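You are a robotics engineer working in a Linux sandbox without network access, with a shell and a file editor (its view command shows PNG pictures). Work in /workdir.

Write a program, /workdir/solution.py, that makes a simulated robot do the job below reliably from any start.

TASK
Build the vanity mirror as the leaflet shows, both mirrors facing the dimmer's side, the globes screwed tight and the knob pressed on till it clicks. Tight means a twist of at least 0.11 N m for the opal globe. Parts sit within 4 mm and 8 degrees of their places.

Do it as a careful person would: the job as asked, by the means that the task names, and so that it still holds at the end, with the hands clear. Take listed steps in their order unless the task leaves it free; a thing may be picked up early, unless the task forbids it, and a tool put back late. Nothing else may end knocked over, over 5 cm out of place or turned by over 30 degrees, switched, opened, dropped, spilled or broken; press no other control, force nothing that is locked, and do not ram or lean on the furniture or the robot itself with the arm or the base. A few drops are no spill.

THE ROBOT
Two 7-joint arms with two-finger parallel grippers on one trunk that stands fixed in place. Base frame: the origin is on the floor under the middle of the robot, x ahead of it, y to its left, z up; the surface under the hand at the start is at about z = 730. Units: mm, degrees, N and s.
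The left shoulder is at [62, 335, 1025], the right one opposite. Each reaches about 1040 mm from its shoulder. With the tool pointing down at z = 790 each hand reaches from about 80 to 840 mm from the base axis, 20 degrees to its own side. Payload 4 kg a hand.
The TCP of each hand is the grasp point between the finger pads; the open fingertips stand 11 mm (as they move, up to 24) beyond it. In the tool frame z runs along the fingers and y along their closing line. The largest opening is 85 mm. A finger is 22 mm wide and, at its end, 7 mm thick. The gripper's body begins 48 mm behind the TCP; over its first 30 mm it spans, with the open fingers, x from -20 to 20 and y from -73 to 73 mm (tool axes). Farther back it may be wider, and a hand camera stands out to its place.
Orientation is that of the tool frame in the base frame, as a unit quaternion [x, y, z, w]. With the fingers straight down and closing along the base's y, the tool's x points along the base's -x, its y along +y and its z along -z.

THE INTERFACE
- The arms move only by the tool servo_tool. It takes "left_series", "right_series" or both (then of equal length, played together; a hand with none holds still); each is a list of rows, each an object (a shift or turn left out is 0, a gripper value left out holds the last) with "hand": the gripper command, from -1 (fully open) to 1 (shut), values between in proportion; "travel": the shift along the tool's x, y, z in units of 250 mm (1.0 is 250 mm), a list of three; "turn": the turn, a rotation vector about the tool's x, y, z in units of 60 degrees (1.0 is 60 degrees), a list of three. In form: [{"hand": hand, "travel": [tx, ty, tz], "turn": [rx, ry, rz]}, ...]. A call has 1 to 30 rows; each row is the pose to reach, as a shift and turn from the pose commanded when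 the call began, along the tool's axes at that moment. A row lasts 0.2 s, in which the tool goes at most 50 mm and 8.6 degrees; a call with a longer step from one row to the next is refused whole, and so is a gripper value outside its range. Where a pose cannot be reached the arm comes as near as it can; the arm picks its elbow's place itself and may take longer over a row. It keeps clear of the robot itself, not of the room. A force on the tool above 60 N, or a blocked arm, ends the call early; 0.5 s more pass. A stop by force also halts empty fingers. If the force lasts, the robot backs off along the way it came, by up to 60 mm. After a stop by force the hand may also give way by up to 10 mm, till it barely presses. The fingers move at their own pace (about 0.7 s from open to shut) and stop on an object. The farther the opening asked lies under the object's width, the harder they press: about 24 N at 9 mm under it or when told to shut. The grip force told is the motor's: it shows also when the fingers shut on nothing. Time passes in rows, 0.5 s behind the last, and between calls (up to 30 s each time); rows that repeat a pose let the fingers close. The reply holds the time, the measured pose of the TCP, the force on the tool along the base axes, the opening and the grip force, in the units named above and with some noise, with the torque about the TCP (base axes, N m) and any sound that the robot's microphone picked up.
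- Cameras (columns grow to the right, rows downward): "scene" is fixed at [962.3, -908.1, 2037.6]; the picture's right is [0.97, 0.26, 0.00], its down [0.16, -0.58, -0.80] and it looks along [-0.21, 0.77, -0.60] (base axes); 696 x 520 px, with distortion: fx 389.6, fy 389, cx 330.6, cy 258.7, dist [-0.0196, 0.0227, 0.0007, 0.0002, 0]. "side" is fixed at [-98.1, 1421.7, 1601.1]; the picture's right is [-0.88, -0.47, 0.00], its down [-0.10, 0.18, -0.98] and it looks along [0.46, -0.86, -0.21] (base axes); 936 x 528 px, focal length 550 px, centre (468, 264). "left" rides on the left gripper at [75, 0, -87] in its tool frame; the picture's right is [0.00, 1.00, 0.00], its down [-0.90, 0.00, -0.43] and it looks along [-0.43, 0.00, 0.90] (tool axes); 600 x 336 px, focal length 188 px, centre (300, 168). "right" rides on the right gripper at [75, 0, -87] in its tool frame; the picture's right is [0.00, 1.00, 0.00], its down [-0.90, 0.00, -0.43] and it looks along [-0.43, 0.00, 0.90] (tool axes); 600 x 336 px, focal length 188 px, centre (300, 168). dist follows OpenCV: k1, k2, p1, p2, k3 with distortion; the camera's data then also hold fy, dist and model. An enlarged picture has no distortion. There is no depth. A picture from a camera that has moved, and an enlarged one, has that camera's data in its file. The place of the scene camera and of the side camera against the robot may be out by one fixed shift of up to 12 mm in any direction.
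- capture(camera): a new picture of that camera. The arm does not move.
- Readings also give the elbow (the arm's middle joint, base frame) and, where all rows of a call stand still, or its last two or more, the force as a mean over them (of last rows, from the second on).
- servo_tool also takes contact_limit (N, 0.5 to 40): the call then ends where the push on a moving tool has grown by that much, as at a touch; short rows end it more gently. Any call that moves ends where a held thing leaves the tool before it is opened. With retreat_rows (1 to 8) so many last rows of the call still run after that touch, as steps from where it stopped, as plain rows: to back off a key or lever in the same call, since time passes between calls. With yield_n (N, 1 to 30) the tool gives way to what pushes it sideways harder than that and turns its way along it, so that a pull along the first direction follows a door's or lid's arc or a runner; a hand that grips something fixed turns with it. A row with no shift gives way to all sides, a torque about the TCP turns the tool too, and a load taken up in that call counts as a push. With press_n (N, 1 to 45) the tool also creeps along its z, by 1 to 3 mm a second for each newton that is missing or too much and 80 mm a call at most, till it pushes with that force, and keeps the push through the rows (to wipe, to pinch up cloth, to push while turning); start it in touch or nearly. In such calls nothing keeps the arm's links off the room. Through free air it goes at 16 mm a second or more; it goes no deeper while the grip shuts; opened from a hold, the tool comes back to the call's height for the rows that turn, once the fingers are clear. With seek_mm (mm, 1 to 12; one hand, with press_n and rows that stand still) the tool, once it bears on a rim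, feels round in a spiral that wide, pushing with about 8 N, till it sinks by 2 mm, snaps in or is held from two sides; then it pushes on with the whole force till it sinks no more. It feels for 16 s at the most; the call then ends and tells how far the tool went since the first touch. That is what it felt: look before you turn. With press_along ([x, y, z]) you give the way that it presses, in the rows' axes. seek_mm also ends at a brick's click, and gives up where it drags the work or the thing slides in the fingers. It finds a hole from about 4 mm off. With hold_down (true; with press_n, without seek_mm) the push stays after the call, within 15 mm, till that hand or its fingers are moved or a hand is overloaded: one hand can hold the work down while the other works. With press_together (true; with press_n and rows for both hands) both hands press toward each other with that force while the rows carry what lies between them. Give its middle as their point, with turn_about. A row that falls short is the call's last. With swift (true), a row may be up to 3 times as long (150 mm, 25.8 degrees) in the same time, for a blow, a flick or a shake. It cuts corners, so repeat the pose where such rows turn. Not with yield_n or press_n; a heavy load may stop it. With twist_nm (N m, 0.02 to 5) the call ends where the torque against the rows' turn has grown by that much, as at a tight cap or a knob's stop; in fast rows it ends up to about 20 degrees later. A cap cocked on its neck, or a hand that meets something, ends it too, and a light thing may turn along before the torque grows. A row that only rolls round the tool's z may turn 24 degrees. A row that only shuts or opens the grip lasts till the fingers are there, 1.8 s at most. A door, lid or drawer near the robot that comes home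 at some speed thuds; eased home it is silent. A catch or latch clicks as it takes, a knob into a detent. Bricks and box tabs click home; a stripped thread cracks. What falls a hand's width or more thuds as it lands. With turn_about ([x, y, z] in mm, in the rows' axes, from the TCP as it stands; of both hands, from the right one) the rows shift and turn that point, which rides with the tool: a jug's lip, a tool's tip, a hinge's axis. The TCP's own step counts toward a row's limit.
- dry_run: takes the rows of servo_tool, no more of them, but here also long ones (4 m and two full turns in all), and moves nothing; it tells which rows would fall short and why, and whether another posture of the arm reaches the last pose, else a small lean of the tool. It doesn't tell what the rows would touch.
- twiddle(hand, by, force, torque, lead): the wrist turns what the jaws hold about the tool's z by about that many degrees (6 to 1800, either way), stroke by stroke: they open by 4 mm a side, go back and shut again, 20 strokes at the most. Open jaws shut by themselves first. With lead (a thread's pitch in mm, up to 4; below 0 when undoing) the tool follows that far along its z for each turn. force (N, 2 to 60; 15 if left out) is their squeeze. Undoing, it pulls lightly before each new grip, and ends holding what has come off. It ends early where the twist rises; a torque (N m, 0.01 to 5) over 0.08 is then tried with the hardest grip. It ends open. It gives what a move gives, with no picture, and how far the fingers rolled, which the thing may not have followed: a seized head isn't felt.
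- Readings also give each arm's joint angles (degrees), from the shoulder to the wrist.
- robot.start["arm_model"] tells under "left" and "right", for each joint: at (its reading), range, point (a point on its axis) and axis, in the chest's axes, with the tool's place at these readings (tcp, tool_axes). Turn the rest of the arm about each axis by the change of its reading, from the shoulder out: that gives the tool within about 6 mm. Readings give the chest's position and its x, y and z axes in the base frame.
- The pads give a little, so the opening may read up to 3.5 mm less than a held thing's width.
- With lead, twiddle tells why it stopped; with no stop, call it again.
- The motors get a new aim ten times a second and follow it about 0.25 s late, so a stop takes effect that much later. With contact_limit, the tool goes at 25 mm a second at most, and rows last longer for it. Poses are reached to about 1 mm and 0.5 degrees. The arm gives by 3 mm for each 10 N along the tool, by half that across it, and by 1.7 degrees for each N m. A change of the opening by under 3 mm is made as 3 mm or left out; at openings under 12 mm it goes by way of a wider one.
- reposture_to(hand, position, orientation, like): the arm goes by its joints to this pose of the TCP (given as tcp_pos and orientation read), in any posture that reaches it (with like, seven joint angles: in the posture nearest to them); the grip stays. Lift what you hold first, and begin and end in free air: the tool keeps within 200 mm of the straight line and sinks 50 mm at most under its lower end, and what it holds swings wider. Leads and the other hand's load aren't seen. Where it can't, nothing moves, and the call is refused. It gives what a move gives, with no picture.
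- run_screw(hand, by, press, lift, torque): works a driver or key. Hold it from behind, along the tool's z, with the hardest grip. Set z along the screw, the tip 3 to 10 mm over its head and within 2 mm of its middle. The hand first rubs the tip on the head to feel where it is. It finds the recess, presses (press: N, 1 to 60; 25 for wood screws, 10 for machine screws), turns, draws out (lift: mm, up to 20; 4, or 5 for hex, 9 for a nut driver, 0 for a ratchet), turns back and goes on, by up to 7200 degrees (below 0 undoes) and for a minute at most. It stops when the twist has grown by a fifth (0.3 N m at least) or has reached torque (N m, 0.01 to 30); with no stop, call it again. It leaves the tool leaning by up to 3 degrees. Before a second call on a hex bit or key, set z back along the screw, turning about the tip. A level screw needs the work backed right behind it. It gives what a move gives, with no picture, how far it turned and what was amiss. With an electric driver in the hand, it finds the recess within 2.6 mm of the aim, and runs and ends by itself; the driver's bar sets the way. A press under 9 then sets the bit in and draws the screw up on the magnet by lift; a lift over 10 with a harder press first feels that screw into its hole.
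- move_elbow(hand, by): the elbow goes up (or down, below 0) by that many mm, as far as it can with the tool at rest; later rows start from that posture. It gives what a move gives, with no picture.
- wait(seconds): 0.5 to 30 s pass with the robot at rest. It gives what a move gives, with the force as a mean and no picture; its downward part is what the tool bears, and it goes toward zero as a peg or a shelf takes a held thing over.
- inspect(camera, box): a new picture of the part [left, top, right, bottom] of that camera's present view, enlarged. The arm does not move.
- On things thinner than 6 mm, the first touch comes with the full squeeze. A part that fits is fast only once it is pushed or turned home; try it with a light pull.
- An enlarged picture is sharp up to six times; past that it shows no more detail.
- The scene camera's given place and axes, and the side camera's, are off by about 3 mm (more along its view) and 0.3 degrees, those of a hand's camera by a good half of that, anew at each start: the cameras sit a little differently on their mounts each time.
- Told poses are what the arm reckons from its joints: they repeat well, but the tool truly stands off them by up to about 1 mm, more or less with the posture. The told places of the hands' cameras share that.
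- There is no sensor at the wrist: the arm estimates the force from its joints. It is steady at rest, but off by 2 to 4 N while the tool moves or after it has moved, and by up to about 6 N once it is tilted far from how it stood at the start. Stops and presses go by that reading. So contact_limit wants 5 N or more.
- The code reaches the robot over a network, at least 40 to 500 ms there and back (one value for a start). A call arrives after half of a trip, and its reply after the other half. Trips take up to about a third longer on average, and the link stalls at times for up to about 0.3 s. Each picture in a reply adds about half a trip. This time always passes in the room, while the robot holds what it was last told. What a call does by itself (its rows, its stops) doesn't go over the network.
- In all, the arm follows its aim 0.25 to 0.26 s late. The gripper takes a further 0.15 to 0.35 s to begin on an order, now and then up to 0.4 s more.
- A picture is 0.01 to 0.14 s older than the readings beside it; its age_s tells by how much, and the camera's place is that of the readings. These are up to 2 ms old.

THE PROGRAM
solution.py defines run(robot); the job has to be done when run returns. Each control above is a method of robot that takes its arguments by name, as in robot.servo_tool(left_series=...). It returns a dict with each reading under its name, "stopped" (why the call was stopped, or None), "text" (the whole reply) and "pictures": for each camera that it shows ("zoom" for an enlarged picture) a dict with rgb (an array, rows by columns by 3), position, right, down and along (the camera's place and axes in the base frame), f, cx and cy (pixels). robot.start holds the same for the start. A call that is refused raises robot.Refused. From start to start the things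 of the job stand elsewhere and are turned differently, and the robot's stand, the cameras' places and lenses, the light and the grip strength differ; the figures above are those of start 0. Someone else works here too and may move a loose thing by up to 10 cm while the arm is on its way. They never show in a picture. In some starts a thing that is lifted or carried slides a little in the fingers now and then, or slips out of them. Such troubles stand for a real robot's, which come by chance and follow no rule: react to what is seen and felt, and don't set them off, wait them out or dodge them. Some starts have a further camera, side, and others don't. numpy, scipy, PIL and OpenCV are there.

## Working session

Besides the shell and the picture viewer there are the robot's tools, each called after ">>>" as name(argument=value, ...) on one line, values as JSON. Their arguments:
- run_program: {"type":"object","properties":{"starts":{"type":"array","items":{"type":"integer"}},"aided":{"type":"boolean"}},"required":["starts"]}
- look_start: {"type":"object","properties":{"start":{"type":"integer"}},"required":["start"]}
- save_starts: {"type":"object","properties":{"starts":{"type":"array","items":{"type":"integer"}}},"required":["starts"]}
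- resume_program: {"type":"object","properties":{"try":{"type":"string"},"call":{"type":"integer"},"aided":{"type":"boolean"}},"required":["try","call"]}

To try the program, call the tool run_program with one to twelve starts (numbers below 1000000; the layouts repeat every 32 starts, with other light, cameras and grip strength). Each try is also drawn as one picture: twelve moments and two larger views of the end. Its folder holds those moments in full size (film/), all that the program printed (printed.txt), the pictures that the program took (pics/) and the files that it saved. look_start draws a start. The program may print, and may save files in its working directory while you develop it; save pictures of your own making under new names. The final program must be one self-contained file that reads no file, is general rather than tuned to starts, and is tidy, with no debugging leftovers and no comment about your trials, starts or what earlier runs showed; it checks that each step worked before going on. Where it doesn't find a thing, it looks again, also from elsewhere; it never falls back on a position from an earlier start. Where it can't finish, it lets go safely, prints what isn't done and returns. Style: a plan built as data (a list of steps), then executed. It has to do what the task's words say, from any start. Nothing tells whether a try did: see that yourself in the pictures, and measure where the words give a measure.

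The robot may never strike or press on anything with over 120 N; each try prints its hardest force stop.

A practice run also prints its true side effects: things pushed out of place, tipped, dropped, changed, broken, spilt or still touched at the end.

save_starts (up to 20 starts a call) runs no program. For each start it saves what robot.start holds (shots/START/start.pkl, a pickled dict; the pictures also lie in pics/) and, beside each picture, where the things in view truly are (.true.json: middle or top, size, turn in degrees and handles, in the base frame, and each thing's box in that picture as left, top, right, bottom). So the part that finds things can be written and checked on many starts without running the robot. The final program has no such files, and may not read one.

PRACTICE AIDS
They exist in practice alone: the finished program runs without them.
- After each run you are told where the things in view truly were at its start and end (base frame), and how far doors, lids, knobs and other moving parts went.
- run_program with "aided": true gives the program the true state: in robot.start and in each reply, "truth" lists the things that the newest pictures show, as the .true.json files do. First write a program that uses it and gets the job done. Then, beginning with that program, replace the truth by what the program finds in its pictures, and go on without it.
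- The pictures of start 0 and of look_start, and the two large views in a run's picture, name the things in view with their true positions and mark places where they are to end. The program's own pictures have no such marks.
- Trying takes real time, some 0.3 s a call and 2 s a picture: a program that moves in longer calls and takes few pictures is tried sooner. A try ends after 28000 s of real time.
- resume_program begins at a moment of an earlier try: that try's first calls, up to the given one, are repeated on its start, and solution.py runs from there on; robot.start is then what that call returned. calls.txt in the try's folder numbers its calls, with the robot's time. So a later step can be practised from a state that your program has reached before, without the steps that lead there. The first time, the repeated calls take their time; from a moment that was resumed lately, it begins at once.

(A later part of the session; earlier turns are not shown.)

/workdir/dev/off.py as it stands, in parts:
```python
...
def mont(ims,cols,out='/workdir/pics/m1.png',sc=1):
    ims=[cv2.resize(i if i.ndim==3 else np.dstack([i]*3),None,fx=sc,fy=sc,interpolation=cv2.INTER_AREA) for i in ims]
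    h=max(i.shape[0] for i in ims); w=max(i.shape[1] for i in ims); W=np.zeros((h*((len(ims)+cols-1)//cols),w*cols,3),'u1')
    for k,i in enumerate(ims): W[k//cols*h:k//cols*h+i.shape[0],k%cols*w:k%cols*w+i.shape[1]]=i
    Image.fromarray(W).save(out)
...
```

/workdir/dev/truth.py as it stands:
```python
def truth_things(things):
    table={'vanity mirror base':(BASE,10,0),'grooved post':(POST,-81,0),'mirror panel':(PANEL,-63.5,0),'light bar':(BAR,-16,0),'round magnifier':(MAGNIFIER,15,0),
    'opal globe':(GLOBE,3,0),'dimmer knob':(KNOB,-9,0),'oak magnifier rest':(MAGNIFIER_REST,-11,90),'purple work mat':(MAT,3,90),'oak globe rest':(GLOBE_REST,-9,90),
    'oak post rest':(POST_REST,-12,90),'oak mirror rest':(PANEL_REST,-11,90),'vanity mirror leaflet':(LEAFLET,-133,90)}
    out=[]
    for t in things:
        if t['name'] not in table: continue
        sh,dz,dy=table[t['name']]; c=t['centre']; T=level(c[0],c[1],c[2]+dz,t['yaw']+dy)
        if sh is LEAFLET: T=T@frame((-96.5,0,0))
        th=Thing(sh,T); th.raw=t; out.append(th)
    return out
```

```bash
cd /workdir; sed -n 1,235p src/j_watch.py
```

```text
# ---------------------------------------------------------------- keeping track of the things

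GOOD_FIT, FAIR_FIT, POOR_FIT = 0.55, 0.4, 0.3


def outline(*things):
    return np.vstack([carried(thing.pose, thing.shape.corners) for thing in things])


def offset_from(part, pose):
    """How far the farthest corner of the part is from where it would be at the pose."""
    return norm(outline(part) - carried(pose, part.shape.corners), axis=1).max()


def turned(thing, turns):
    """The thing's pose turned about the middle of its main piece by each of the rotation vectors."""
    pivot = carried(thing.pose, thing.shape.solids[0].centre)
    return [motion(np.array([0, 0, 0, *turn]), np.eye(3), pivot) @ thing.pose for turn in turns]


def settled(thing, world):
    """The poses near the present one in which the thing rests squarely, in its rest or on the floor."""
    poses, lies = [], ALL_LIES[thing.shape]
    for lie in [lie for lie in lies if world.has_under(lie.rest, thing.centre)] or [lie for lie in lies if not lie.rest]:
        turns = [pose[:3, :3] @ rotation(lie.turn).T for pose in lookalikes(thing.shape, levelled(thing))]
        turn = max(turns, key=lambda matrix: round(matrix[2, 2], 3))
        if angle(turn[:, 2], Z) < 25:
            pose = lie.pose(0, 0, world.floor(thing.centre), heading(turn[:, 0]))
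            poses.append(shifted(pose, (thing.centre - carried(pose, thing.shape.centre)) * (1, 1, 0)))
    return poses


def rolled(globe):
    """The globe's pose, and the ways that it could lie or stand with its ball at the same place."""
    turns = [np.eye(3)] + [rotation(Z * yaw) @ rotation(Y * 70) for yaw in range(0, 360, 30)]
    return [globe.pose] + [frame(globe.pose[:3, 3], turn) for turn in turns]


def propped(thing, world):
    """The poses in which a thing that rests squarely would lie if something held one of its sides up."""
    along = max(thing.pose[:3, :3].T * np.ptp(thing.shape.box, axis=0)[:, None] * (1, 1, 0), key=norm)
    poses = turned(thing, [tilt * unit(axis) for axis in (along, np.cross(Z, along)) for tilt in (7, -7, 16, -16, 28, -28)])
    return [shifted(pose, Z * (world.floor(thing.centre) - 3 - carried(pose, thing.shape.skin)[:, 2].min())) for pose in poses]


def sunk(shape, pose):
    return carried(pose, shape.skin)[:, 2].min() < TABLE_Z - 4 - 0.15 * shape.radius


def measure(views, thing, world):
    """Fits a thing as resting squarely, unless it fits clearly better askew or at another height."""
    shape, squarely = thing.shape, settled(thing, world)

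    def freely(poses):
        return best_fit(views, thing, poses, lambda: standing([thing], 8, 5, 6, 12), world.things, 8)

    if shape is GLOBE:
        freely([thing.pose])
        freely([pose for pose in rolled(thing) if not sunk(shape, pose)] or [thing.pose])
    turns = [0 * Z, 15 * Z, -15 * Z]
    turns += [tilt * levelled(thing)[:3, 1] for tilt in (-20, 20, 40) if shape in (GLOBE, KNOB)]
    freely(turned(thing, turns))
    askew = freely(lookalikes(shape, thing.pose))
    askew_pose = thing.pose
    squarely += settled(thing, world)
    if squarely:
        square = best_fit(views, thing, lookalikes(shape, *squarely), lambda: standing([thing], 6, 0.4, 0.1, 8), world.things, 6)
        square_pose = thing.pose
        if shape not in (BASE, GLOBE) and POOR_FIT < max(square.quality, askew.quality) < 0.7:
            freely([askew_pose] + propped(thing, world))
            askew, askew_pose = freely(lookalikes(shape, thing.pose)), thing.pose
        if square.merit > askew.merit - 0.06 or shape is BASE:
            thing.pose = square_pose
            return square
    thing.pose = askew_pose
    return Fit() if sunk(shape, askew_pose) else askew


def measure_held(views, arm, world, hosts):
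    """Fits the part in the fingers together with its hosts; returns the fit of each.

    The part is taken to sit about as it was gripped, unless it has clearly slid along the pads or turned between them.
    """
    part, play, axes = arm.load, np.array(HANDLING[arm.load.shape].play), arm.pose[:3, :3]
    gripped = arm.pose @ arm.as_gripped
    point = min(HANDLING[part.shape].points, key=lambda point: norm(carried(arm.as_gripped, point)))
    pivot, ways, tips = carried(gripped, point), np.eye(3)[play[3:] > 1], np.outer((0, 20, -20, 35, -35), Y)

    def freedom():
        return Freedom([part], play, axes, carried(part.pose, point))

    def varied(pose, slides=((0, 0),), turns=(0 * Y,)):
        return [motion(np.array([x, 0, z, *turn]), axes, carried(pose, point)) @ pose for x, z in slides for turn in turns]

    def best_of(poses, reach=5.0):
        return best_fit(views, part, poses, freedom, world.things, reach)

    still, pose = best_of([gripped], 3.5), part.pose
    best_of([gripped] + varied(gripped, lathe([(6, 0), (12, 0)], count=8)[:, :2]))
    moved = best_of(varied(part.pose, turns=[*tips, *9 * ways, *-9 * ways]))
    if moved.quality < GOOD_FIT:
        moved = best_of([part.pose] + varied(gripped, np.outer((8, 0, -8, -16), axes[2, ::2]), [*tips, 9 * Y, -9 * Y]))
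    has_moved = moved.merit > still.merit + 0.12
    pose, quality = (part.pose, moved.quality) if has_moved else (pose, still.quality)
    if quality < (FAIR_FIT if hosts else POOR_FIT):
        raise Trouble(f"the {part.shape.name} is not seen well in the fingers")
    change = np.array([carried(pose, point) - pivot, rotation_vector((pose @ inv(gripped))[:3, :3])]) @ axes
    if has_moved or norm(change[0]) > 3.5:
        gripped = motion(change.ravel() * (play > 1), axes, pivot) @ gripped
    part.pose, arm.as_gripped = gripped, inv(arm.pose) @ gripped
    fits = fit(views, [freedom()] + ([standing(hosts, 3, 0.7, 0.1, 1.5)] if hosts else []), world.things, 3.5)
    arm.in_hand = inv(arm.pose) @ part.pose
    return fits


class Watch(Crew):
    """Finds the things, and finds them again when they are no longer where they were."""

    def __init__(self, robot):
        super().__init__(robot)
        self.surveys, self.survey_views, self.troubles = 0, [], 0

    def survey(self):
        """Pictures of the mat and the table round it; each survey takes them from other places than the last."""
        world = self.world
        elevations = ((83, 70, 60), (65, 75, 55))[self.surveys % 2]
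        azimuths = ((0,), (30, 330, 150, 210), (60, 300, 120, 240))[self.surveys % 3]
        self.surveys, self.survey_views = self.surveys + 1, []
        world.mat = world.mat or Chart([self.look(rectangle(300, 300, MAT_Z, 490, y), 430, elevations, azimuths)
                                        for y in (360, 30, -300)]).mat()
        spots = world.mat.centre + block((0,), (-420, -210, 0, 210, 420), (0,))[:, None] + block((-140, 10, 160), (0,), (18,))
        self.survey_views = [self.look(spot + rectangle(155, 250, 0), 430, elevations, azimuths) for spot in np.vstack(spots)]
        return Chart(self.survey_views)

    def take_stock(self):
        world, chart = self.world, self.survey()
        world.mat = chart.mat()
        on_mat = carried(world.mat.pose, rectangle(140, 420, 0))[:, :2]
        for thing in chart.find(world, (BASE, LEAFLET, BAR, PANEL), USUAL_LIES):
            if thing.shape is PANEL:
                world.things.append(Thing(PANEL_REST, level(*thing.pose[:2, 3], MAT_Z, heading(thing.pose[:3, 1]))))
        chart.find(world, (POST_REST, GLOBE_REST, MAGNIFIER_REST), USUAL_LIES, (on_mat.min(axis=0), on_mat.max(axis=0)))
        chart.find(world, (POST, GLOBE, MAGNIFIER, KNOB), USUAL_LIES)
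        absent = [shape.name for shape in STOCK if world.missing(shape)]
        if absent and self.surveys < 2 or world.missing(BASE) or world.missing(LEAFLET):
            raise Trouble("not found: " + ", ".join(absent))
        world.base = world.all(BASE)[0]

    def calibrate(self):
        """Finds how the cameras sit on the hands, from views of the base from all sides."""
        world, base, views = self.world, self.world.base, []
        for arm, (azimuth, elevation) in itertools.product(self.arms, ((0, 80), (90, 55), (180, 80), (270, 55))):
            for _, pose in itertools.islice(viewpoints(world, [arm], outline(base), 280, (elevation, 68, 45),
                                                       (azimuth, azimuth - 30, azimuth + 30), base), 1):
                with suppress(Trouble):
                    self.go(arm, pose)
                    views.append(self.picture(arm, outline(base)))
        world.set_base(base.pose)
        if best_fit(views, base, lookalikes(BASE, base.pose), lambda: standing([base], 8, 2, LEVEL), world.things, 7).quality < FAIR_FIT:
            self.search(base)
            raise Trouble("the base was not where it had been")
        world.set_base(base.pose)
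        rests = world.all(GLOBE_REST) + world.all(MAGNIFIER_REST) + world.all(POST_REST)
        fit(views + self.survey_views, [standing([base], 8, 0.5, LEVEL)] + [standing([rest], 8, 4, LEVEL) for rest in rests],
            world.things, 5, calibrate=True)
        for thing in [world.mat] + [thing for thing in world.things if thing not in (base, *rests)]:
            result = fit(self.survey_views, [standing([thing], 4, 3, 3 if thing.shape in HANDLING else LEVEL, 5)], world.things, 4)[0]
            if thing.shape in HANDLING and result.quality < 0.5:
                self.locate(thing)
        self.survey_views = []

    def close_views(self, thing):
        """Pictures of a thing from above and from its broad side; after troubles, from other sides than before."""
        distance, dice = 170 + 0.7 * thing.shape.radius, np.random.default_rng(self.troubles)

        def look(elevations, azimuths):
            chosen = dice.permutation(azimuths)[:len(azimuths) // (3 if self.troubles > 1 else 1)]
            return self.look(outline(thing), distance, elevations, chosen, thing)

        views = [look((80, 65, 55), range(0, 360, 30))]
        if thing.shape is GLOBE and thing.seat is None:
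            best_fit(views, thing, rolled(thing), lambda: standing([thing], 8, 3, 2, 12), self.world.things, 8)
        return views + [look((50, 60, 40), heading(levelled(thing)[:3, 1]) + np.array([0, 30, 150, 180, 210, 330]))]

    def examine(self, thing):
        """Measures a thing from close by; tells whether it is there."""
        return measure(self.close_views(thing), thing, self.world).quality > GOOD_FIT

    def search(self, thing):
        """Looks for a thing that has left its place: close by from two sides, then all over the table."""
        world, before, near = self.world, thing.pose, rectangle(150, 150, MAT_Z + 15, *thing.centre[:2])
        members = world.assembly() if thing is world.base else [thing]
        for attempt in range(4):
            chart = self.survey() if attempt > 1 else Chart([self.look(near, 430, (83, 70, 60), (azimuth, azimuth + 180))
                                                             for azimuth in (45 * attempt, 45 * attempt + 90)])
            for floor in (MAT_Z, world.base.pose[2, 3]):
                for found in chart.find(world.without(*members), [thing.shape], ALL_LIES, floor=floor):
                    thing.pose = found.pose
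                    if self.sees_base(chart.views) if thing is world.base else self.examine(thing):
                        return
                    thing.pose = before
                    world.set_base(world.base.pose)
        raise Fatal(f"the {thing.shape.name} was not found")

    def locate(self, thing, *elsewhere):
        """Finds a thing where it is thought to be, at one of the other poses or by a search."""
        for pose in (before := thing.pose, *elsewhere):
            thing.pose = pose
            if self.examine(thing):
                return
        thing.pose = before
        self.search(thing)

    def sees_base(self, views):
        """Measures the base with all that is built in; tells whether it is about where it was."""
        world = self.world
        world.set_base(world.base.pose)
        before = world.base.pose
        if fit(views, [standing(world.assembly(), 3, 0.5, 0.1, 2)], world.things, 5)[0].quality > FAIR_FIT:
            return True
        world.set_base(before)
        return False

    def locate_base(self):
        points = outline(*self.world.assembly())
        if not (self.sees_base(self.both_pictures(points))
                or self.sees_base([self.look(points, 330, (65, 55, 75), subject=self.world.base)])):
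            self.search(self.world.base)

    def front_view(self, part, turns=(0, 25, -25, 50, -50, 180, 205, 155)):
        """A picture of a part and the base from the dimmer's side or, failing that, from behind."""
        base = self.world.base
        return self.look(outline(part, base), 320, (50, 40, 60), [heading(base.pose[:3, 1]) + turn for turn in turns], part)
```

```bash
cd /workdir; wc -l runs/034_start18/calls.txt; grep -n "left the tool" runs/034_start18/calls.txt | cut -c1-200; ls runs/034_start18/pics/*.png | tail -50 | xargs -n1 basename | tr '\n' ' '; cat dev/off.py; cat dev/debug.py
```

```text
765 runs/034_start18/calls.txt
693_zoom.png 697_zoom.png 698_zoom.png 699_zoom.png 702_zoom.png 703_zoom.png 710_zoom.png 711_zoom.png 719_zoom.png 720_zoom.png 721_zoom.png 722_zoom.png 730_zoom.png 732_zoom.png 735_zoom.png 738_zoom.png 744_zoom.png 746_zoom.png 748_zoom.png 750_zoom.png 752_zoom.png 755_zoom.png 756_zoom.png 757_zoom.png 760_zoom.png 762_zoom.png 763_zoom.png 764_zoom.png 767_zoom.png 776_zoom.png 777_zoom.png 778_zoom.png 783_zoom.png 785_zoom.png 786_zoom.png 787_zoom.png 790_zoom.png 796_zoom.png 797_zoom.png 799_zoom.png 801_zoom.png 803_zoom.png 804_zoom.png 805_zoom.png 809_zoom.png 811_zoom.png 812_zoom.png 813_zoom.png 817_zoom.png 819_zoom.png import pickle,glob,time,sys,types,json
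exec(''.join(open(f).read() for f in sorted(glob.glob('/workdir/src/*.py')))+open('/workdir/dev/truth.py').read())
from PIL import Image
class FakeArm:
    def __init__(s,side): s.name=side; s.error=np.eye(4); s.arm=side!='scene'; s.play=(2,2,2.5,.2,.2,.2) if s.arm else (10,10,10,.35,.35,.35)
def mkview(d,arms):
    v=View.__new__(View); v.source=arms[d['side']]
    if 'tool' in d: d=dict(d,told=d['tool']@d['on_tool'],robot=[(d['tool'],[block(*b.T)*(1,k,1) for b in hand_boxes(d['opening'])[:5] for k in(1,-1)])])
    for k in ('told','robot','rgb','f','middle'): setattr(v,k,d[k])
    if v.rgb.ndim<3: v.rgb=cv2.imdecode(v.rgb,1)
    v.tag=d.get('tag'); v.thing=d.get('thing'); return v
def load(start):
    f=sorted(glob.glob(f'/workdir/runs/0[01]0_start{start}/data.pkl')+glob.glob(f'/workdir/runs/00*_start{start}/data.pkl'))[-1]
    log,tr=pickle.load(open(f,'rb')); arms={s:FakeArm(s) for s in('left','right')}
    return [mkview(d,arms) for d in log],truth_things(tr),arms
STARTS=[1,2,3,5,6,7,8,9,10,15]
def mont(ims,cols,out='/workdir/pics/m1.png',sc=1):
    ims=[cv2.resize(i if i.ndim==3 else np.dstack([i]*3),None,fx=sc,fy=sc,interpolation=cv2.INTER_AREA) for i in ims]
    h=max(i.shape[0] for i in ims); w=max(i.shape[1] for i in ims); W=np.zeros((h*((len(ims)+cols-1)//cols),w*cols,3),'u1')
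    for k,i in enumerate(ims): W[k//cols*h:k//cols*h+i.shape[0],k%cols*w:k%cols*w+i.shape[1]]=i
    Image.fromarray(W).save(out)
def overlay(v,things,others=(),sc=1):
    im=cv2.resize(v.rgb,None,fx=sc,fy=sc,interpolation=cv2.INTER_CUBIC)
    for th in things:
        t=Tracing(v,th,others)
        if len(t.points)==0: continue
        for p in t.project(v.camera)[0]: cv2.circle(im,tuple(np.round(((p+.5)*sc-.5)*4).astype(int)),3,(0,255,0),-1,cv2.LINE_AA,2)
    return im
def fs(f): return f'seen {f.seen:.0f} e {f.edges:.2f} c {f.colour:.2f} m {f.marks:.2f} q {f.quality:.2f}'
def ps(T): return f'{np.round(T[:3,3],1)} yaw {heading(T[:3,0]):.1f} tilt {angle(T[:3,2],Z):.1f}'
def calib(V,T):
    b=[t for t in T if t.shape is BASE][0]; p0=b.pose.copy()
    f=fit([v for v in V if v.tag=='calib'],[standing([b],10,1.5,LEVEL,5)],T,5,True)[0]
    return b,p0,f
def crop(v,th,T,rad,size=330,sc=2,pt=None):
    im=overlay(v,[th],T,sc); p,d=v.project(th.centre if pt is None else pt); c=((p+.5)*sc).astype(int); r=int(rad*v.f/d*sc)
    im=cv2.copyMakeBorder(im,r+200,r+200,r+200,r+200,0); c=c+200
    return cv2.resize(im[c[1]:c[1]+2*r,c[0]:c[0]+2*r],(size,size),interpolation=cv2.INTER_AREA)
def toneim(v):
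    t=v.tones; cols=dict(white=(255,255,255),brass=(255,255,0),oak=(110,60,20),pink=(255,0,0),purple=(0,0,160))
    im=np.zeros(v.rgb.shape,np.float32)
    for k in ('purple','oak','white','pink','brass'):
        im=im*(1-t[k][...,None])+t[k][...,None]*cols[k]
    return im.astype('u1')
SH={s.name:s for s in (BASE,POST,PANEL,BAR,GLOBE,MAGNIFIER,KNOB,MAT,LEAFLET,POST_REST,PANEL_REST,GLOBE_REST,MAGNIFIER_REST)}
class Run:
    def __init__(s,pat):
        s.dir=sorted(glob.glob(f'/workdir/runs/{pat}'))[-1]
        s.raw,s.fits=pickle.load(open(s.dir+'/data.pkl','rb')); s.arms={k:FakeArm(k) for k in('left','right','scene')}
        s.V=[mkview(d,s.arms) for d in s.raw]
        for v,d in zip(s.V,s.raw): v.truth=d['truth']
        for k,m in s.fits[-1]['mounts'].items(): s.arms[k].error=m
    def case(s,i,when='after'):
        F=s.fits[i]; d={}
        def th(e): return d.setdefault(e[2],Thing(SH[e[0]],e[1].copy()))
        groups=[[th(e) for e in g] for g in F[when]]; others=[th(e) for e in F['others']]
        return [s.V[k] for k in F['views']],[Freedom(g,*f) for g,f in zip(groups,F['free'])],others,F['reach']
    def show(s,i,sc=1):
        V,Fr,O,_=s.case(i); th=[t for f in Fr for t in f.things]
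        return [overlay(v,th,O+[t for t in th if t not in O],sc) for v in V]
def crops(R,idx,rad=45,size=330):
    ims=[]
    for i in idx:
        V,Fr,O,_=R.case(i); g=Fr[0].things[0]; th=[t for f in Fr for t in f.things]
        for v in V:
            im=overlay(v,[g],O+[t for t in th if t not in O],2)
            p,d=v.project(g.centre); c=((p+.5)*2).astype(int); r=int(rad*v.f/d*2)
            im=cv2.copyMakeBorder(im,r+600,r+600,r+600,r+600,0); c=c+600
            ims.append(cv2.resize(im[c[1]:c[1]+2*r,c[0]:c[0]+2*r],(size,size),interpolation=cv2.INTER_AREA))
    return ims


# ================= DEV ONLY =================
import pickle as _pk, time as _tm, traceback as _tb, os as _os
_LOG=open('debug.txt','w'); _JL=open('joints.txt','w'); _VIEWS=[]; _FITS=[]; _J=[None]; _TRUTH=[None]
def _p(*a):
    t=_J[0].link.readings.get('time_s',0) if _J[0] else 0
    print(f'{t:.0f}',*a,file=_LOG,flush=True)
def _v(v,n=1): return ','.join(f'{x:.{n}f}' for x in v)
def _ps(T): return f'{_v(T[:3,3])} y{heading(T[:3,0]):.1f} t{angle(T[:3,2],Z):.1f}'
def _fs(f): return f's{f.seen:.0f} e{f.edges:.2f} m{f.marks:.2f} q{f.quality:.2f}'
_NAMES={'vanity mirror base':BASE,'grooved post':POST,'mirror panel':PANEL,'light bar':BAR,'round magnifier':MAGNIFIER,'opal globe':GLOBE,'dimmer knob':KNOB,
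 'oak magnifier rest':MAGNIFIER_REST,'oak globe rest':GLOBE_REST,'oak post rest':POST_REST,'oak mirror rest':PANEL_REST,'vanity mirror leaflet':LEAFLET,'purple work mat':MAT}
def _terr(th):
    if not _TRUTH[0]: return ''
    c=[t for t in _TRUTH[0] if _NAMES.get(t['name']) is th.shape]
    if not c: return ''
    t=min(c,key=lambda t:norm(th.centre-t['centre']))
    return f"T {_v(th.centre-t['centre'])} y{t['yaw']:.0f} t{t['tilt']}"
_call0=Link.call
def _call(self,control,**a):
    r0=self.readings; r=_call0(self,control,**a); self.n=getattr(self,'n',0)+1
    if 'left_tcp_pos' in r and _J[0]:
        for arm in _J[0].arms:
            k=arm.side+'_joint angles'; e=arm.side+'_elbow'; m=arm.posture(arm.pose)
            if r[k]!=r0[k] and max(abs(np.array(r[k])-r0[k]))>.5: _JL.write(f"{self.n} {control} {arm.side} {r[k]} model {m[0]:.0f} {m[1]:.0f} {m[2]:.0f} eoff {norm(r[e]-m[3]):.0f} {_ps(arm.pose)}\n"); _JL.flush()
            if r[k][5]*r0[k][5]<0: _p('  FLIP',self.n,control,arm.side,r0[k],r[k])
    if r.get('truth'): _TRUTH[0]=r['truth'] if isinstance(r['truth'],list) else r['truth']['things']
    o={k:v for k,v in a.items() if not k.endswith(('series','along'))}
    if control!='inspect' and (r.get('stopped') or r.get('heard') or control in('twiddle','reposture_to') or 'press_n' in a):
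        side='left' if 'left_series' in a or a.get('hand')=='left' else 'right'
        _p(f'  call {self.n}',control,o,'stop:',str(r.get('stopped'))[:75],'heard:',r.get('heard'),'pos',r.get(side+'_tcp_pos'),'F',r.get(side+'_contact_force'),'w',r.get(side+'_gripper_width'),
           {k:v for k,v in r.items() if not k.startswith(('left','right','chest','stopped')) and k not in('text','pictures','truth','stopped','heard','time_s')})
    return r
Link.call=_call
_view0=View.__init__
def _view(self,picture,source,robot):
    _view0(self,picture,source,robot); self.k=len(_VIEWS)
    _VIEWS.append(dict(side=source.name,told=self.told,robot=robot,rgb=self.rgb,f=self.f,middle=self.middle,truth=_TRUTH[0],n=source.link.n))
View.__init__=_view
_fit0=fit; _DEPTH=[0]
def _state(things): return [(t.shape.name,t.pose.copy(),id(t)) for t in things]
def fit(views,freedoms,others=(),reach=6.0,calibrate=False):
    before=[_state(f.things) for f in freedoms]
    r=_fit0(views,freedoms,others,reach,calibrate)
    _FITS.append(dict(views=[v.k for v in views],before=before,after=[_state(f.things) for f in freedoms],others=_state(others),reach=reach,
        free=[(f.spreads,f.axes,f.pivot) for f in freedoms],mounts={c.name:c.error for c in [a.camera for a in _J[0].arms]}))
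    if not _DEPTH[0]:
        for f,x,b in zip(freedoms,r,before):
            t=f.things[0]; d=apart(b[0][1],t.pose)
            _p(f'    fit#{len(_FITS)-1} v{views[0].k if views else 0}+{len(views)}',t.shape.name,_fs(x),_ps(t.pose),f'mv {d[0]:.1f}/{d[1]:.1f}',_terr(t))
    return r
_best0=best_fit
def best_fit(views,thing,poses,freedom,others,reach,doubt=0.0):
    _DEPTH[0]+=1; p0=poses[0]
    try: r=_best0(views,thing,poses,freedom,others,reach,doubt)
    finally: _DEPTH[0]-=1
    d=apart(p0,thing.pose)
    _p(f'    best#{len(_FITS)-len(poses)}+{len(poses)} v{views[0].k if views else 0}+{len(views)}',thing.shape.name,_fs(r),_ps(thing.pose),f'mv {d[0]:.1f}/{d[1]:.1f}',_terr(thing))
    return r
_find0=Chart.find
def _find(self,world,shapes,*a,**k):
    _DEPTH[0]+=1
    try: r=_find0(self,world,shapes,*a,**k)
    finally: _DEPTH[0]-=1
    _p('    find',[s.name for s in shapes],[(t.shape.name,_ps(t.pose),round(t.rating,2),_terr(t)) for t in r]); return r
Chart.find=_find
_plan0=Planner.plan
def _plan(self,place):
    t0=_tm.process_time(); r=_plan0(self,place)
    _p('  plan',self.part.shape.name,np.round(self.part.centre),f'cost {r.cost:.1f} cpu {_tm.process_time()-t0:.1f}',*([r.arm.side,'direct' if r.place is place else 'STOP '+_ps(r.place.pose),
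       'lean',round(angle(r.tool[:3,2],-Z)),'tilt',round(angle(r.grasp[:3,2],-Z))] if r.arm else []))
    return r
Planner.plan=_plan
def _wrap(cls,name):
    f0=getattr(cls,name)
    def f(self,*a,**k):
        _J[0]=self
        _p(f'{name} (call {getattr(self.link,"n",0)})',*[x.shape.name if isinstance(x,Thing) else x.name if isinstance(x,Shape) else x.side if isinstance(x,Arm) else '' for x in a])
        try: return f0(self,*a,**k)
        except (Trouble,Fatal) as e: _p(f'!! {name}:',type(e).__name__,e); raise
    setattr(cls,name,f)
for _n in ('take_stock','calibrate','examine','search','locate_base','pick_up','sight','lower','let_go','put_down','check_seat','build_in','screw_tight','press_home','recover','set_aside','look_over','front_view','close_views'):
    if hasattr(Job,_n): _wrap(Job,_n)
_run0=run
def run(robot):
    import builtins
    t0=_tm.time(); tr=robot.start.get('truth'); _TRUTH[0]=tr if isinstance(tr,list) or tr is None else tr['things']
    if 'left' not in robot.start.get('pictures',{}): robot.start['pictures']={k:robot.capture(camera=k)['pictures'][k] for k in('left','right')}
    try: _run0(robot)
    except Exception: _tb.print_exc(file=_LOG); print(_tb.format_exc()[-600:])
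    _LOG.flush()
    for v in _VIEWS: v['rgb']=cv2.imencode('.png',v['rgb'])[1]
    _pk.dump((_VIEWS,_FITS),open('data.pkl','wb'))
    print(f'real {_tm.time()-t0:.0f} cpu {_tm.process_time():.0f} views {len(_VIEWS)} rss {__import__("resource").getrusage(0).ru_maxrss//1024}')
_send0=Arm.send
def _send(self,poses,**o):
    j0=self.reading('joint angles'); r=_send0(self,poses,**o); d=apart(poses[-1],self.pose)
    if not r['stopped'] and 'press_n' not in o and (d[0]>5 or d[1]>3):
        _p(f'  SHORT {self.side} call {self.link.n} {d[0]:.0f}/{d[1]:.0f} goal {_ps(poses[-1])} j0 {j0} j {self.reading("joint angles")} model',[np.round(x,0) for x in self.posture(poses[-1])[:4]],'elbow',self.reading('elbow'),r['text'][:300].replace('\n',' '))
    return r
Arm.send=_send
```

View /workdir/runs/034_start18/film.png

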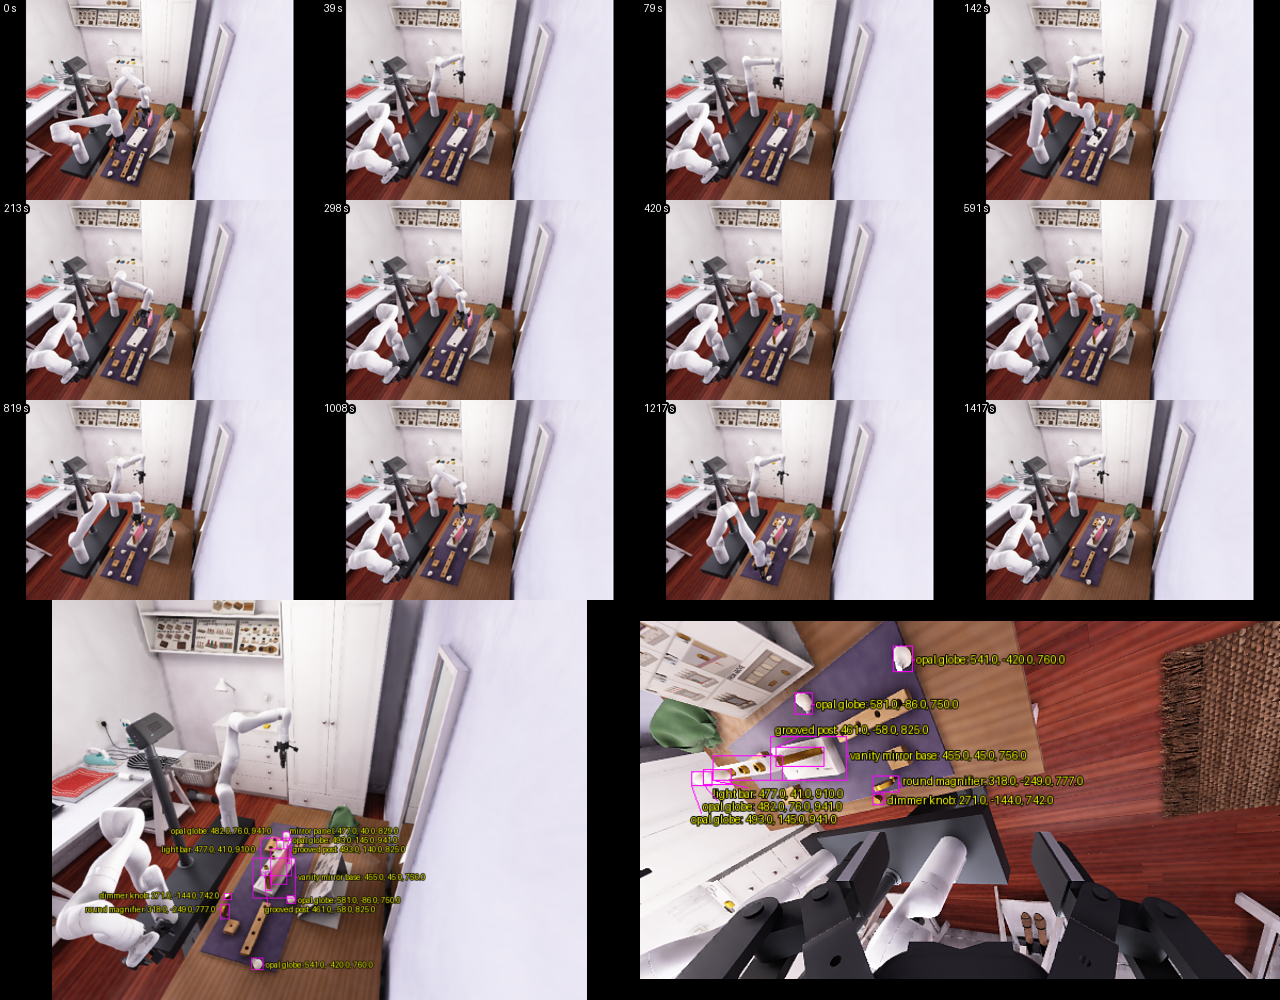

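```bash
cd /workdir; tail -135 runs/034_start18/calls.txt | cut -c1-70 | awk '{printf "%s | ", $0} NR%4==0{print ""}' | cut -c1-260; cat runs/034_start18/pics/819_zoom.json | tr -d ' \n' | cut -c1-500
```

```text
631 1042.1 s servo_tool | 632 1045.8 s servo_tool | 633 1048.0 s move_elbow | 634 1052.2 s servo_tool | 
635 1052.2 s inspect | 636 1052.4 s inspect | 637 1052.6 s inspect | 638 1055.7 s servo_tool | 
639 1057.1 s servo_tool | 640 1057.2 s inspect | 641 1057.3 s inspect | 642 1057.5 s inspect | 
643 1063.1 s servo_tool | 644 1064.7 s servo_tool | 645 1064.8 s inspect | 646 1065.0 s inspect | 
647 1065.1 s inspect | 648 1070.8 s servo_tool | 649 1072.6 s servo_tool | 650 1072.7 s inspect | 
651 1072.8 s inspect | 652 1074.5 s servo_tool | 653 1078.1 s servo_tool | 654 1082.2 s servo_tool | 
655 1083.4 s move_elbow | 656 1087.0 s servo_tool | 657 1090.4 s servo_tool | 658 1090.5 s inspect | 
659 1090.7 s inspect | 660 1091.9 s servo_tool | 661 1094.1 s servo_tool | 662 1155.2 s twiddle | 
663 1196.0 s twiddle | 664 1197.0 s servo_tool | 665 1198.6 s servo_tool | 666 1198.7 s inspect | 
667 1198.8 s inspect | 668 1199.3 s inspect | 669 1199.5 s inspect | 670 1203.8 s move_elbow | 
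671 1206.4 s servo_tool | 672 1209.7 s servo_tool | 673 1211.0 s move_elbow | 674 1214.4 s servo_tool | 
675 1216.5 s servo_tool | 676 1216.6 s inspect | 677 1219.1 s servo_tool | 678 1219.2 s inspect | 
679 1222.7 s servo_tool | 680 1225.1 s servo_tool | 681 1225.2 s inspect | 682 1226.1 s servo_tool | 
683 1228.5 s servo_tool | 684 1228.6 s inspect | 685 1229.9 s servo_tool | 686 1231.7 s servo_tool | 
687 1233.4 s servo_tool | 688 1234.4 s servo_tool | 689 1236.0 s servo_tool | 690 1236.1 s inspect | 
691 1239.2 s servo_tool | 692 1239.3 s inspect | 693 1242.6 s servo_tool | 694 1242.7 s inspect | 
695 1245.8 s servo_tool | 696 1245.9 s inspect | 697 1248.7 s servo_tool | 698 1248.8 s inspect | 
699 1251.3 s servo_tool | 700 1252.6 s move_elbow | 701 1252.7 s inspect | 702 1253.9 s inspect | 
703 1254.1 s inspect | 704 1258.1 s move_elbow | 705 1260.7 s servo_tool | 706 1260.8 s inspect | 
707 1263.8 s servo_tool | 708 1263.9 s inspect | 709 1267.3 s inspect | 710 1267.4 s inspect | 
711 1273.5 s servo_tool | 712 1274.9 s move_elbow | 713 1275.0 s inspect | 714 1279.0 s servo_tool | 
715 1282.2 s servo_tool | 716 1283.6 s move_elbow | 717 1287.3 s servo_tool | 718 1291.5 s servo_tool | 
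719 1292.6 s move_elbow | 720 1293.8 s servo_tool | 721 1293.9 s inspect | 722 1299.6 s inspect | 
723 1299.7 s inspect | 724 1307.5 s servo_tool | 725 1310.7 s servo_tool | 726 1313.7 s servo_tool | 
727 1317.2 s servo_tool | 728 1317.3 s inspect | 729 1319.8 s servo_tool | 730 1319.9 s inspect | 
731 1325.7 s inspect | 732 1325.8 s inspect | 733 1330.6 s servo_tool | 734 1331.8 s move_elbow | 
735 1331.9 s inspect | 736 1336.0 s servo_tool | 737 1339.2 s servo_tool | 738 1343.4 s servo_tool | 
739 1347.5 s servo_tool | 740 1348.7 s move_elbow | 741 1348.8 s inspect | 742 1354.0 s inspect | 
743 1354.2 s inspect | 744 1358.5 s servo_tool | 745 1358.6 s inspect | 746 1360.1 s servo_tool | 
747 1360.2 s inspect | 748 1365.7 s inspect | 749 1365.8 s inspect | 750 1372.8 s servo_tool | 
751 1376.0 s servo_tool | 752 1380.4 s servo_tool | 753 1380.5 s inspect | 754 1383.6 s servo_tool | 
755 1383.7 s inspect | 756 1389.0 s inspect | 757 1389.2 s inspect | 758 1396.1 s servo_tool | 
759 1399.5 s servo_tool | 760 1402.7 s servo_tool | 761 1402.8 s inspect | 762 1404.4 s servo_tool | 
763 1404.5 s inspect | 764 1413.4 s servo_tool | 765 1416.6 s servo_tool | 
{"position":[457.4,-86.2,963.4],"right":[0.0046,1.0,0.0011],"down":[0.7031,-0.0041,0.7111],"along":[0.7111,-0.0025,-0.7031],"f":817.6,"cx":287.0,"cy":391.9,"age_s":0.056}
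```

```bash
cd /workdir; export PYTHONPATH=$PYTHONPATH:/workdir/dev; cat > /tmp/m.py <<'E'
from off import *
fs_=sorted(glob.glob('/workdir/runs/034_start18/pics/*_zoom.png'))[-48:]
ims=[]
for f in fs_:
    im=np.array(Image.open(f).convert('RGB')); s=200/max(im.shape[:2]); im=cv2.resize(im,None,fx=s,fy=s,interpolation=cv2.INTER_AREA)
    cv2.putText(im,f.split('/')[-1][:3],(2,14),0,.5,(255,255,0),1); ims.append(im)
mont(ims,8)
E
python /tmp/m.py
```

```text
(no output)
```

View /workdir/pics/m1.png

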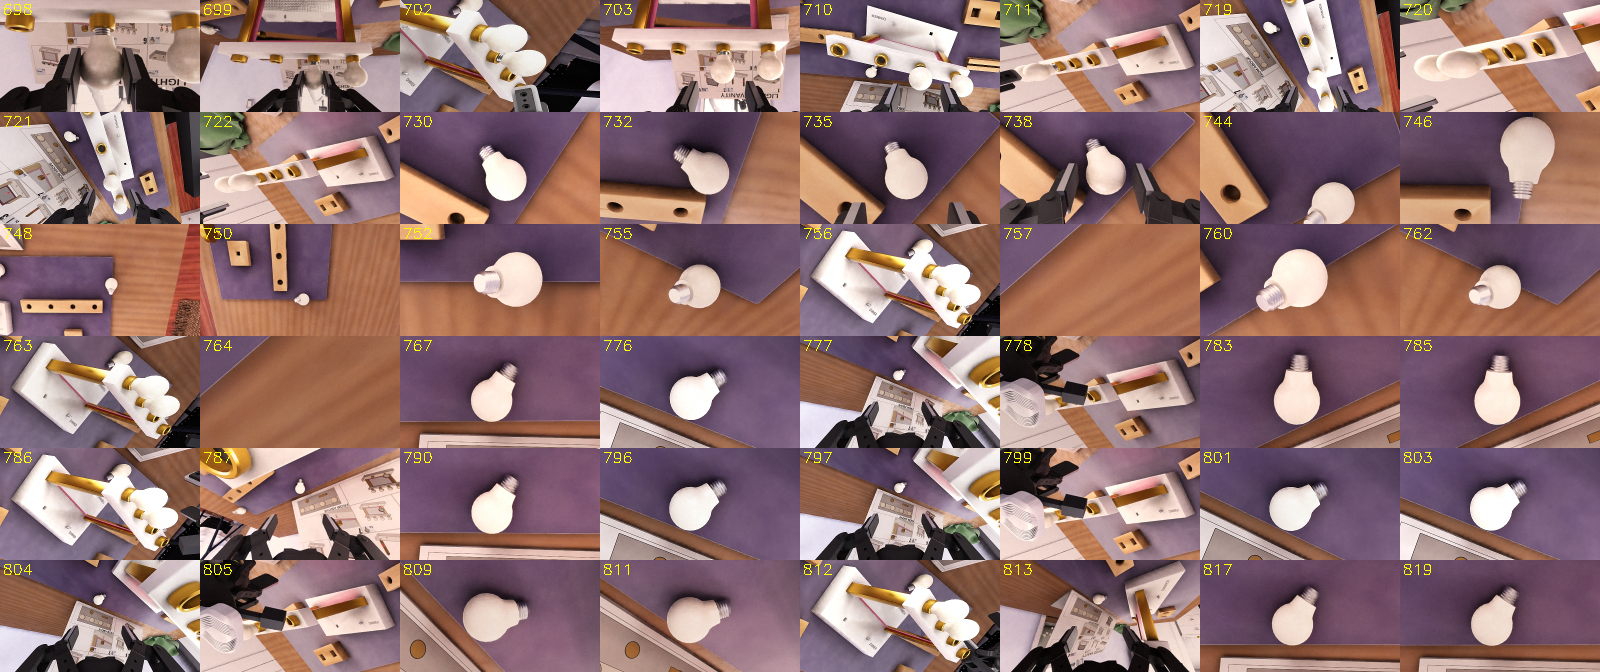

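```bash
cd /workdir; cat src/c_pictures.py src/g_crew.py; grep -n "LEAFLET" -A3 src/b_shapes.py | head -40; cat dev/truth.py
```

```text
# ---------------------------------------------------------------- pictures

def between(values, a, b, c=np.inf, d=np.inf):
    """1 from b to c, falling to 0 at a and at d."""
    rising = np.clip((values - a) / (b - a), 0, 1)
    return rising if c == np.inf else rising * np.clip((d - values) / (d - c), 0, 1)


def tones_of(rgb):
    """How much each pixel looks like each material."""
    hue, saturation, value = cv2.split(cv2.cvtColor(rgb, cv2.COLOR_RGB2HSV))
    warm = wrap(hue)
    gilt = saturation + 0.2 * between(warm, 30, 43) + 0.3 * between(warm, 42, 52)
    glare = 0.5 * between(rgb.min(axis=2), 0.88, 0.96)
    return {"white": between(saturation, 0.20, 0.12) * between(value, 0.45, 0.62),
            "brass": np.maximum(between(warm, 10, 18, 62, 72) * between(gilt, 0.58, 0.70) * between(value, 0.1, 0.2), glare),
            "oak": between(warm, 18, 25, 50, 60) * between(saturation, 0.10, 0.18, 0.58, 0.68) * between(value, 0.3, 0.5),
            "pink": np.maximum(between(warm, -62, -48, -8, 2) * between(saturation, 0.08, 0.16)
                               * between(value + saturation, 0.7, 0.9), glare),
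            "purple": between(hue, 235, 250, 302, 315) * between(saturation, 0.10, 0.17) * between(value, 0.95, 0.85)}


def camera_pose(picture):
    """The told pose of a picture's camera, with the columns right, down and along."""
    axes = np.array([picture[key] for key in ("right", "down", "along")]).T
    return frame(picture["position"], Rotation.from_matrix(axes).as_matrix())


class Camera:
    """A hand's camera; error is how far it truly sits off its told pose."""

    ON_TOOL = frame((75.0, 0.0, -87.0), np.array([Y, unit((-0.9026, 0, -0.4305)), unit((-0.4305, 0, 0.9026))]).T)
    PLAY = (2, 2, 3.5, 0.2, 0.2, 0.2)

    def __init__(self, link, name):
        self.link, self.name, self.error = link, name, np.eye(4)
        self.whole = link.robot.start["pictures"][name]

    def enlarged(self, tool, points, border=12.0):
        """An enlarged picture that holds the points, with the tool at that pose."""
        seen, f = local(tool @ self.ON_TOOL @ self.error, points), self.whole["f"]
        size, depth = np.array(self.whole["rgb"].shape[1::-1], float), np.maximum(seen[:, 2:], 20.0)
        pixels, border = (self.whole["cx"], self.whole["cy"]) + f * seen[:, :2] / depth, f * border / depth
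        low, high = np.clip((pixels - border).min(axis=0), 0, size), np.clip((pixels + border).max(axis=0), 0, size)
        extent = size * max(1 / 6, *((high - low) / size))
        corner = np.clip((low + high - extent) / 2, 0, size - extent)
        box = np.round([*corner, *(corner + extent)]).astype(int).tolist()
        return self.link.call("inspect", camera=self.name, box=box)["pictures"]["zoom"]


class View:
    """A picture, and the boxes (with their poses) round the parts of the robot that may be in its way."""

    def __init__(self, picture, source, robot):
        self.source, self.robot, self.told = source, robot, camera_pose(picture)
        self.rgb, self.f, self.middle = picture["rgb"], picture["f"], np.array([picture["cx"], picture["cy"]]) - 0.5

    @property
    def camera(self):
        return self.told @ self.source.error

    @property
    def smooth(self):
        return cv2.GaussianBlur(self.rgb.astype(np.float32) / 255, (0, 0), 0.9)

    @cached_property
    def lab(self):
        return cv2.cvtColor(self.smooth, cv2.COLOR_RGB2Lab)

    @cached_property
    def glare(self):
        """How far each pixel is burnt out to white."""
        return between(self.smooth.min(axis=2), 0.84, 0.94)

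    @cached_property
    def tones(self):
        return {name: tone.astype(np.float32) for name, tone in tones_of(self.smooth).items()}

    @cached_property
    def screens(self):
        return [(pose, Solid(corners)) for pose, boxes in self.robot for corners in boxes
                if self.holds(self.project(carried(pose, corners))[0], -600).any()]

    def project(self, points, camera=None):
        seen = local(self.camera if camera is None else camera, points)
        depth = np.maximum(seen[..., 2:], 1.0)
        return self.middle + self.f * seen[..., :2] / depth, depth[..., 0]

    def holds(self, pixels, border=3):
        return np.all((pixels >= border) & (pixels <= np.array(self.rgb.shape[1::-1]) - 1 - border), axis=-1)

    def shows(self, thing):
        """Whether some of the thing may be in the picture."""
        pixel, depth = self.project(thing.centre)
        return self.holds(pixel, -2 * self.f * thing.shape.radius / max(depth - thing.shape.radius, 1.0))

    def cover(self, placed_solids, grow=0.0):
        """The pixels that the (pose, solid) pairs cover, grown by some mm."""
        mask = np.zeros(self.rgb.shape[:2], np.uint8)
        for pose, solid in placed_solids:
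            pixels, depth = self.project(carried(pose, solid.corners))
            if depth.min() > 5:
                outline = cv2.convexHull(np.round(pixels).astype(np.int32))
                cv2.fillConvexPoly(mask, outline, 1)
                cv2.polylines(mask, [outline], True, 1, int(np.clip(2 * grow * self.f / np.median(depth), 1, 40)))
        return mask.astype(bool)


def sampled(image, pixels):
    """The image's values at an n x m array of pixel positions."""
    return cv2.remap(image, pixels.astype(np.float32), None, cv2.INTER_LINEAR, borderMode=cv2.BORDER_REPLICATE)



# ---------------------------------------------------------------- getting about and looking

class Crew:
    """The two arms; one works while the other waits at its own side and watches."""

    def __init__(self, robot):
        self.link, self.world = Link(robot), World()
        self.arms = [Arm(self.link, side) for side in ("left", "right")]

    def other(self, arm):
        return self.arms[arm is self.arms[0]]

    def parking_pose(self, arm):
        spot = np.array([330.0, arm.outward * 600.0, 1100.0])
        azimuth = heading((self.world.base.centre if self.world.base else WORK_AREA.mean(axis=0))[:2] - spot[:2])
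        poses = [frame(spot, tool_axes(np.cross(bearing(azimuth), Z) * 20, azimuth + turn)) for turn in (80, -80)]
        return min(poses, key=lambda pose: abs(arm.posture(pose)[2] - arm.posture(arm.aim)[2]) + 1000 * (arm.comfort(pose) < 2))

    def park(self, arm):
        pose = self.parking_pose(arm)
        arm.unwind(pose)
        if np.any(np.array(apart(arm.aim, pose)) > (20, 8)):
            arm.travel(route(self.world, arm, pose))

    def go(self, arm, pose):
        self.park(self.other(arm))
        arm.unwind(self.parking_pose(arm))
        arm.travel(route(self.world, arm, pose))

    def picture(self, arm, points):
        return View(arm.camera.enlarged(arm.pose, points), arm.camera,
                    [(each.pose, each.boxes(each is arm)) for each in self.arms])

    def both_pictures(self, points):
        return [self.picture(arm, points) for arm in self.arms]

    def look(self, points, distance, elevations, azimuths=range(0, 360, 30), subject=None):
        """Takes a free hand to a place from which its camera sees the points, and takes a picture."""
        arms = [arm for arm in self.arms if arm.load is None]
        choices = itertools.chain(viewpoints(self.world, arms, points, distance, elevations, azimuths, subject),
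                                  viewpoints(self.world, arms, points, 1.3 * distance, (60, 45, 35), azimuths, subject),
                                  viewpoints(self.world, arms, points, 1.3 * distance, (60, 45, 35), subject=subject))
        for arm, pose in itertools.islice(choices, 5):
            try:
                self.go(arm, pose)
            except Trouble:
                continue
            arm.fingers(Arm.FULL_OPENING)
            return self.picture(arm, points)
        raise Trouble("no camera could be brought to the spot")
120:LEAFLET = Shape("leaflet", [Solid(np.array([(x, y, z) for x, z in ((0, 0), (151, 265), (155, 262), (193, 0))
121-                                            for y in (-210, 210)], float), "white")], spacing=12)
122:LEAFLET_FOOT = Shape("leaflet's foot", [Solid(np.array([(x, y, z) for x, z in ((0, 0), (30, 0), (51, 89), (66, 89))
123-                                                        for y in (-210, 210)], float), "white")], spacing=100)
124-POST_REST = Shape("post rest", [Solid(block((-30, 30), (-60, 60), (0, 25)), "oak")], spacing=7)
125-PANEL_REST = Shape("panel rest", [Solid(block((-20, 20), (-60, 60), (0, 22)), "oak")], spacing=7)
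def truth_things(things):
    table={'vanity mirror base':(BASE,10,0),'grooved post':(POST,-81,0),'mirror panel':(PANEL,-63.5,0),'light bar':(BAR,-16,0),'round magnifier':(MAGNIFIER,15,0),
    'opal globe':(GLOBE,3,0),'dimmer knob':(KNOB,-9,0),'oak magnifier rest':(MAGNIFIER_REST,-11,90),'purple work mat':(MAT,3,90),'oak globe rest':(GLOBE_REST,-9,90),
    'oak post rest':(POST_REST,-12,90),'oak mirror rest':(PANEL_REST,-11,90),'vanity mirror leaflet':(LEAFLET,-133,90)}
    out=[]
    for t in things:
        if t['name'] not in table: continue
        sh,dz,dy=table[t['name']]; c=t['centre']; T=level(c[0],c[1],c[2]+dz,t['yaw']+dy)
        if sh is LEAFLET: T=T@frame((-96.5,0,0))
        th=Thing(sh,T); th.raw=t; out.append(th)
    return out
```

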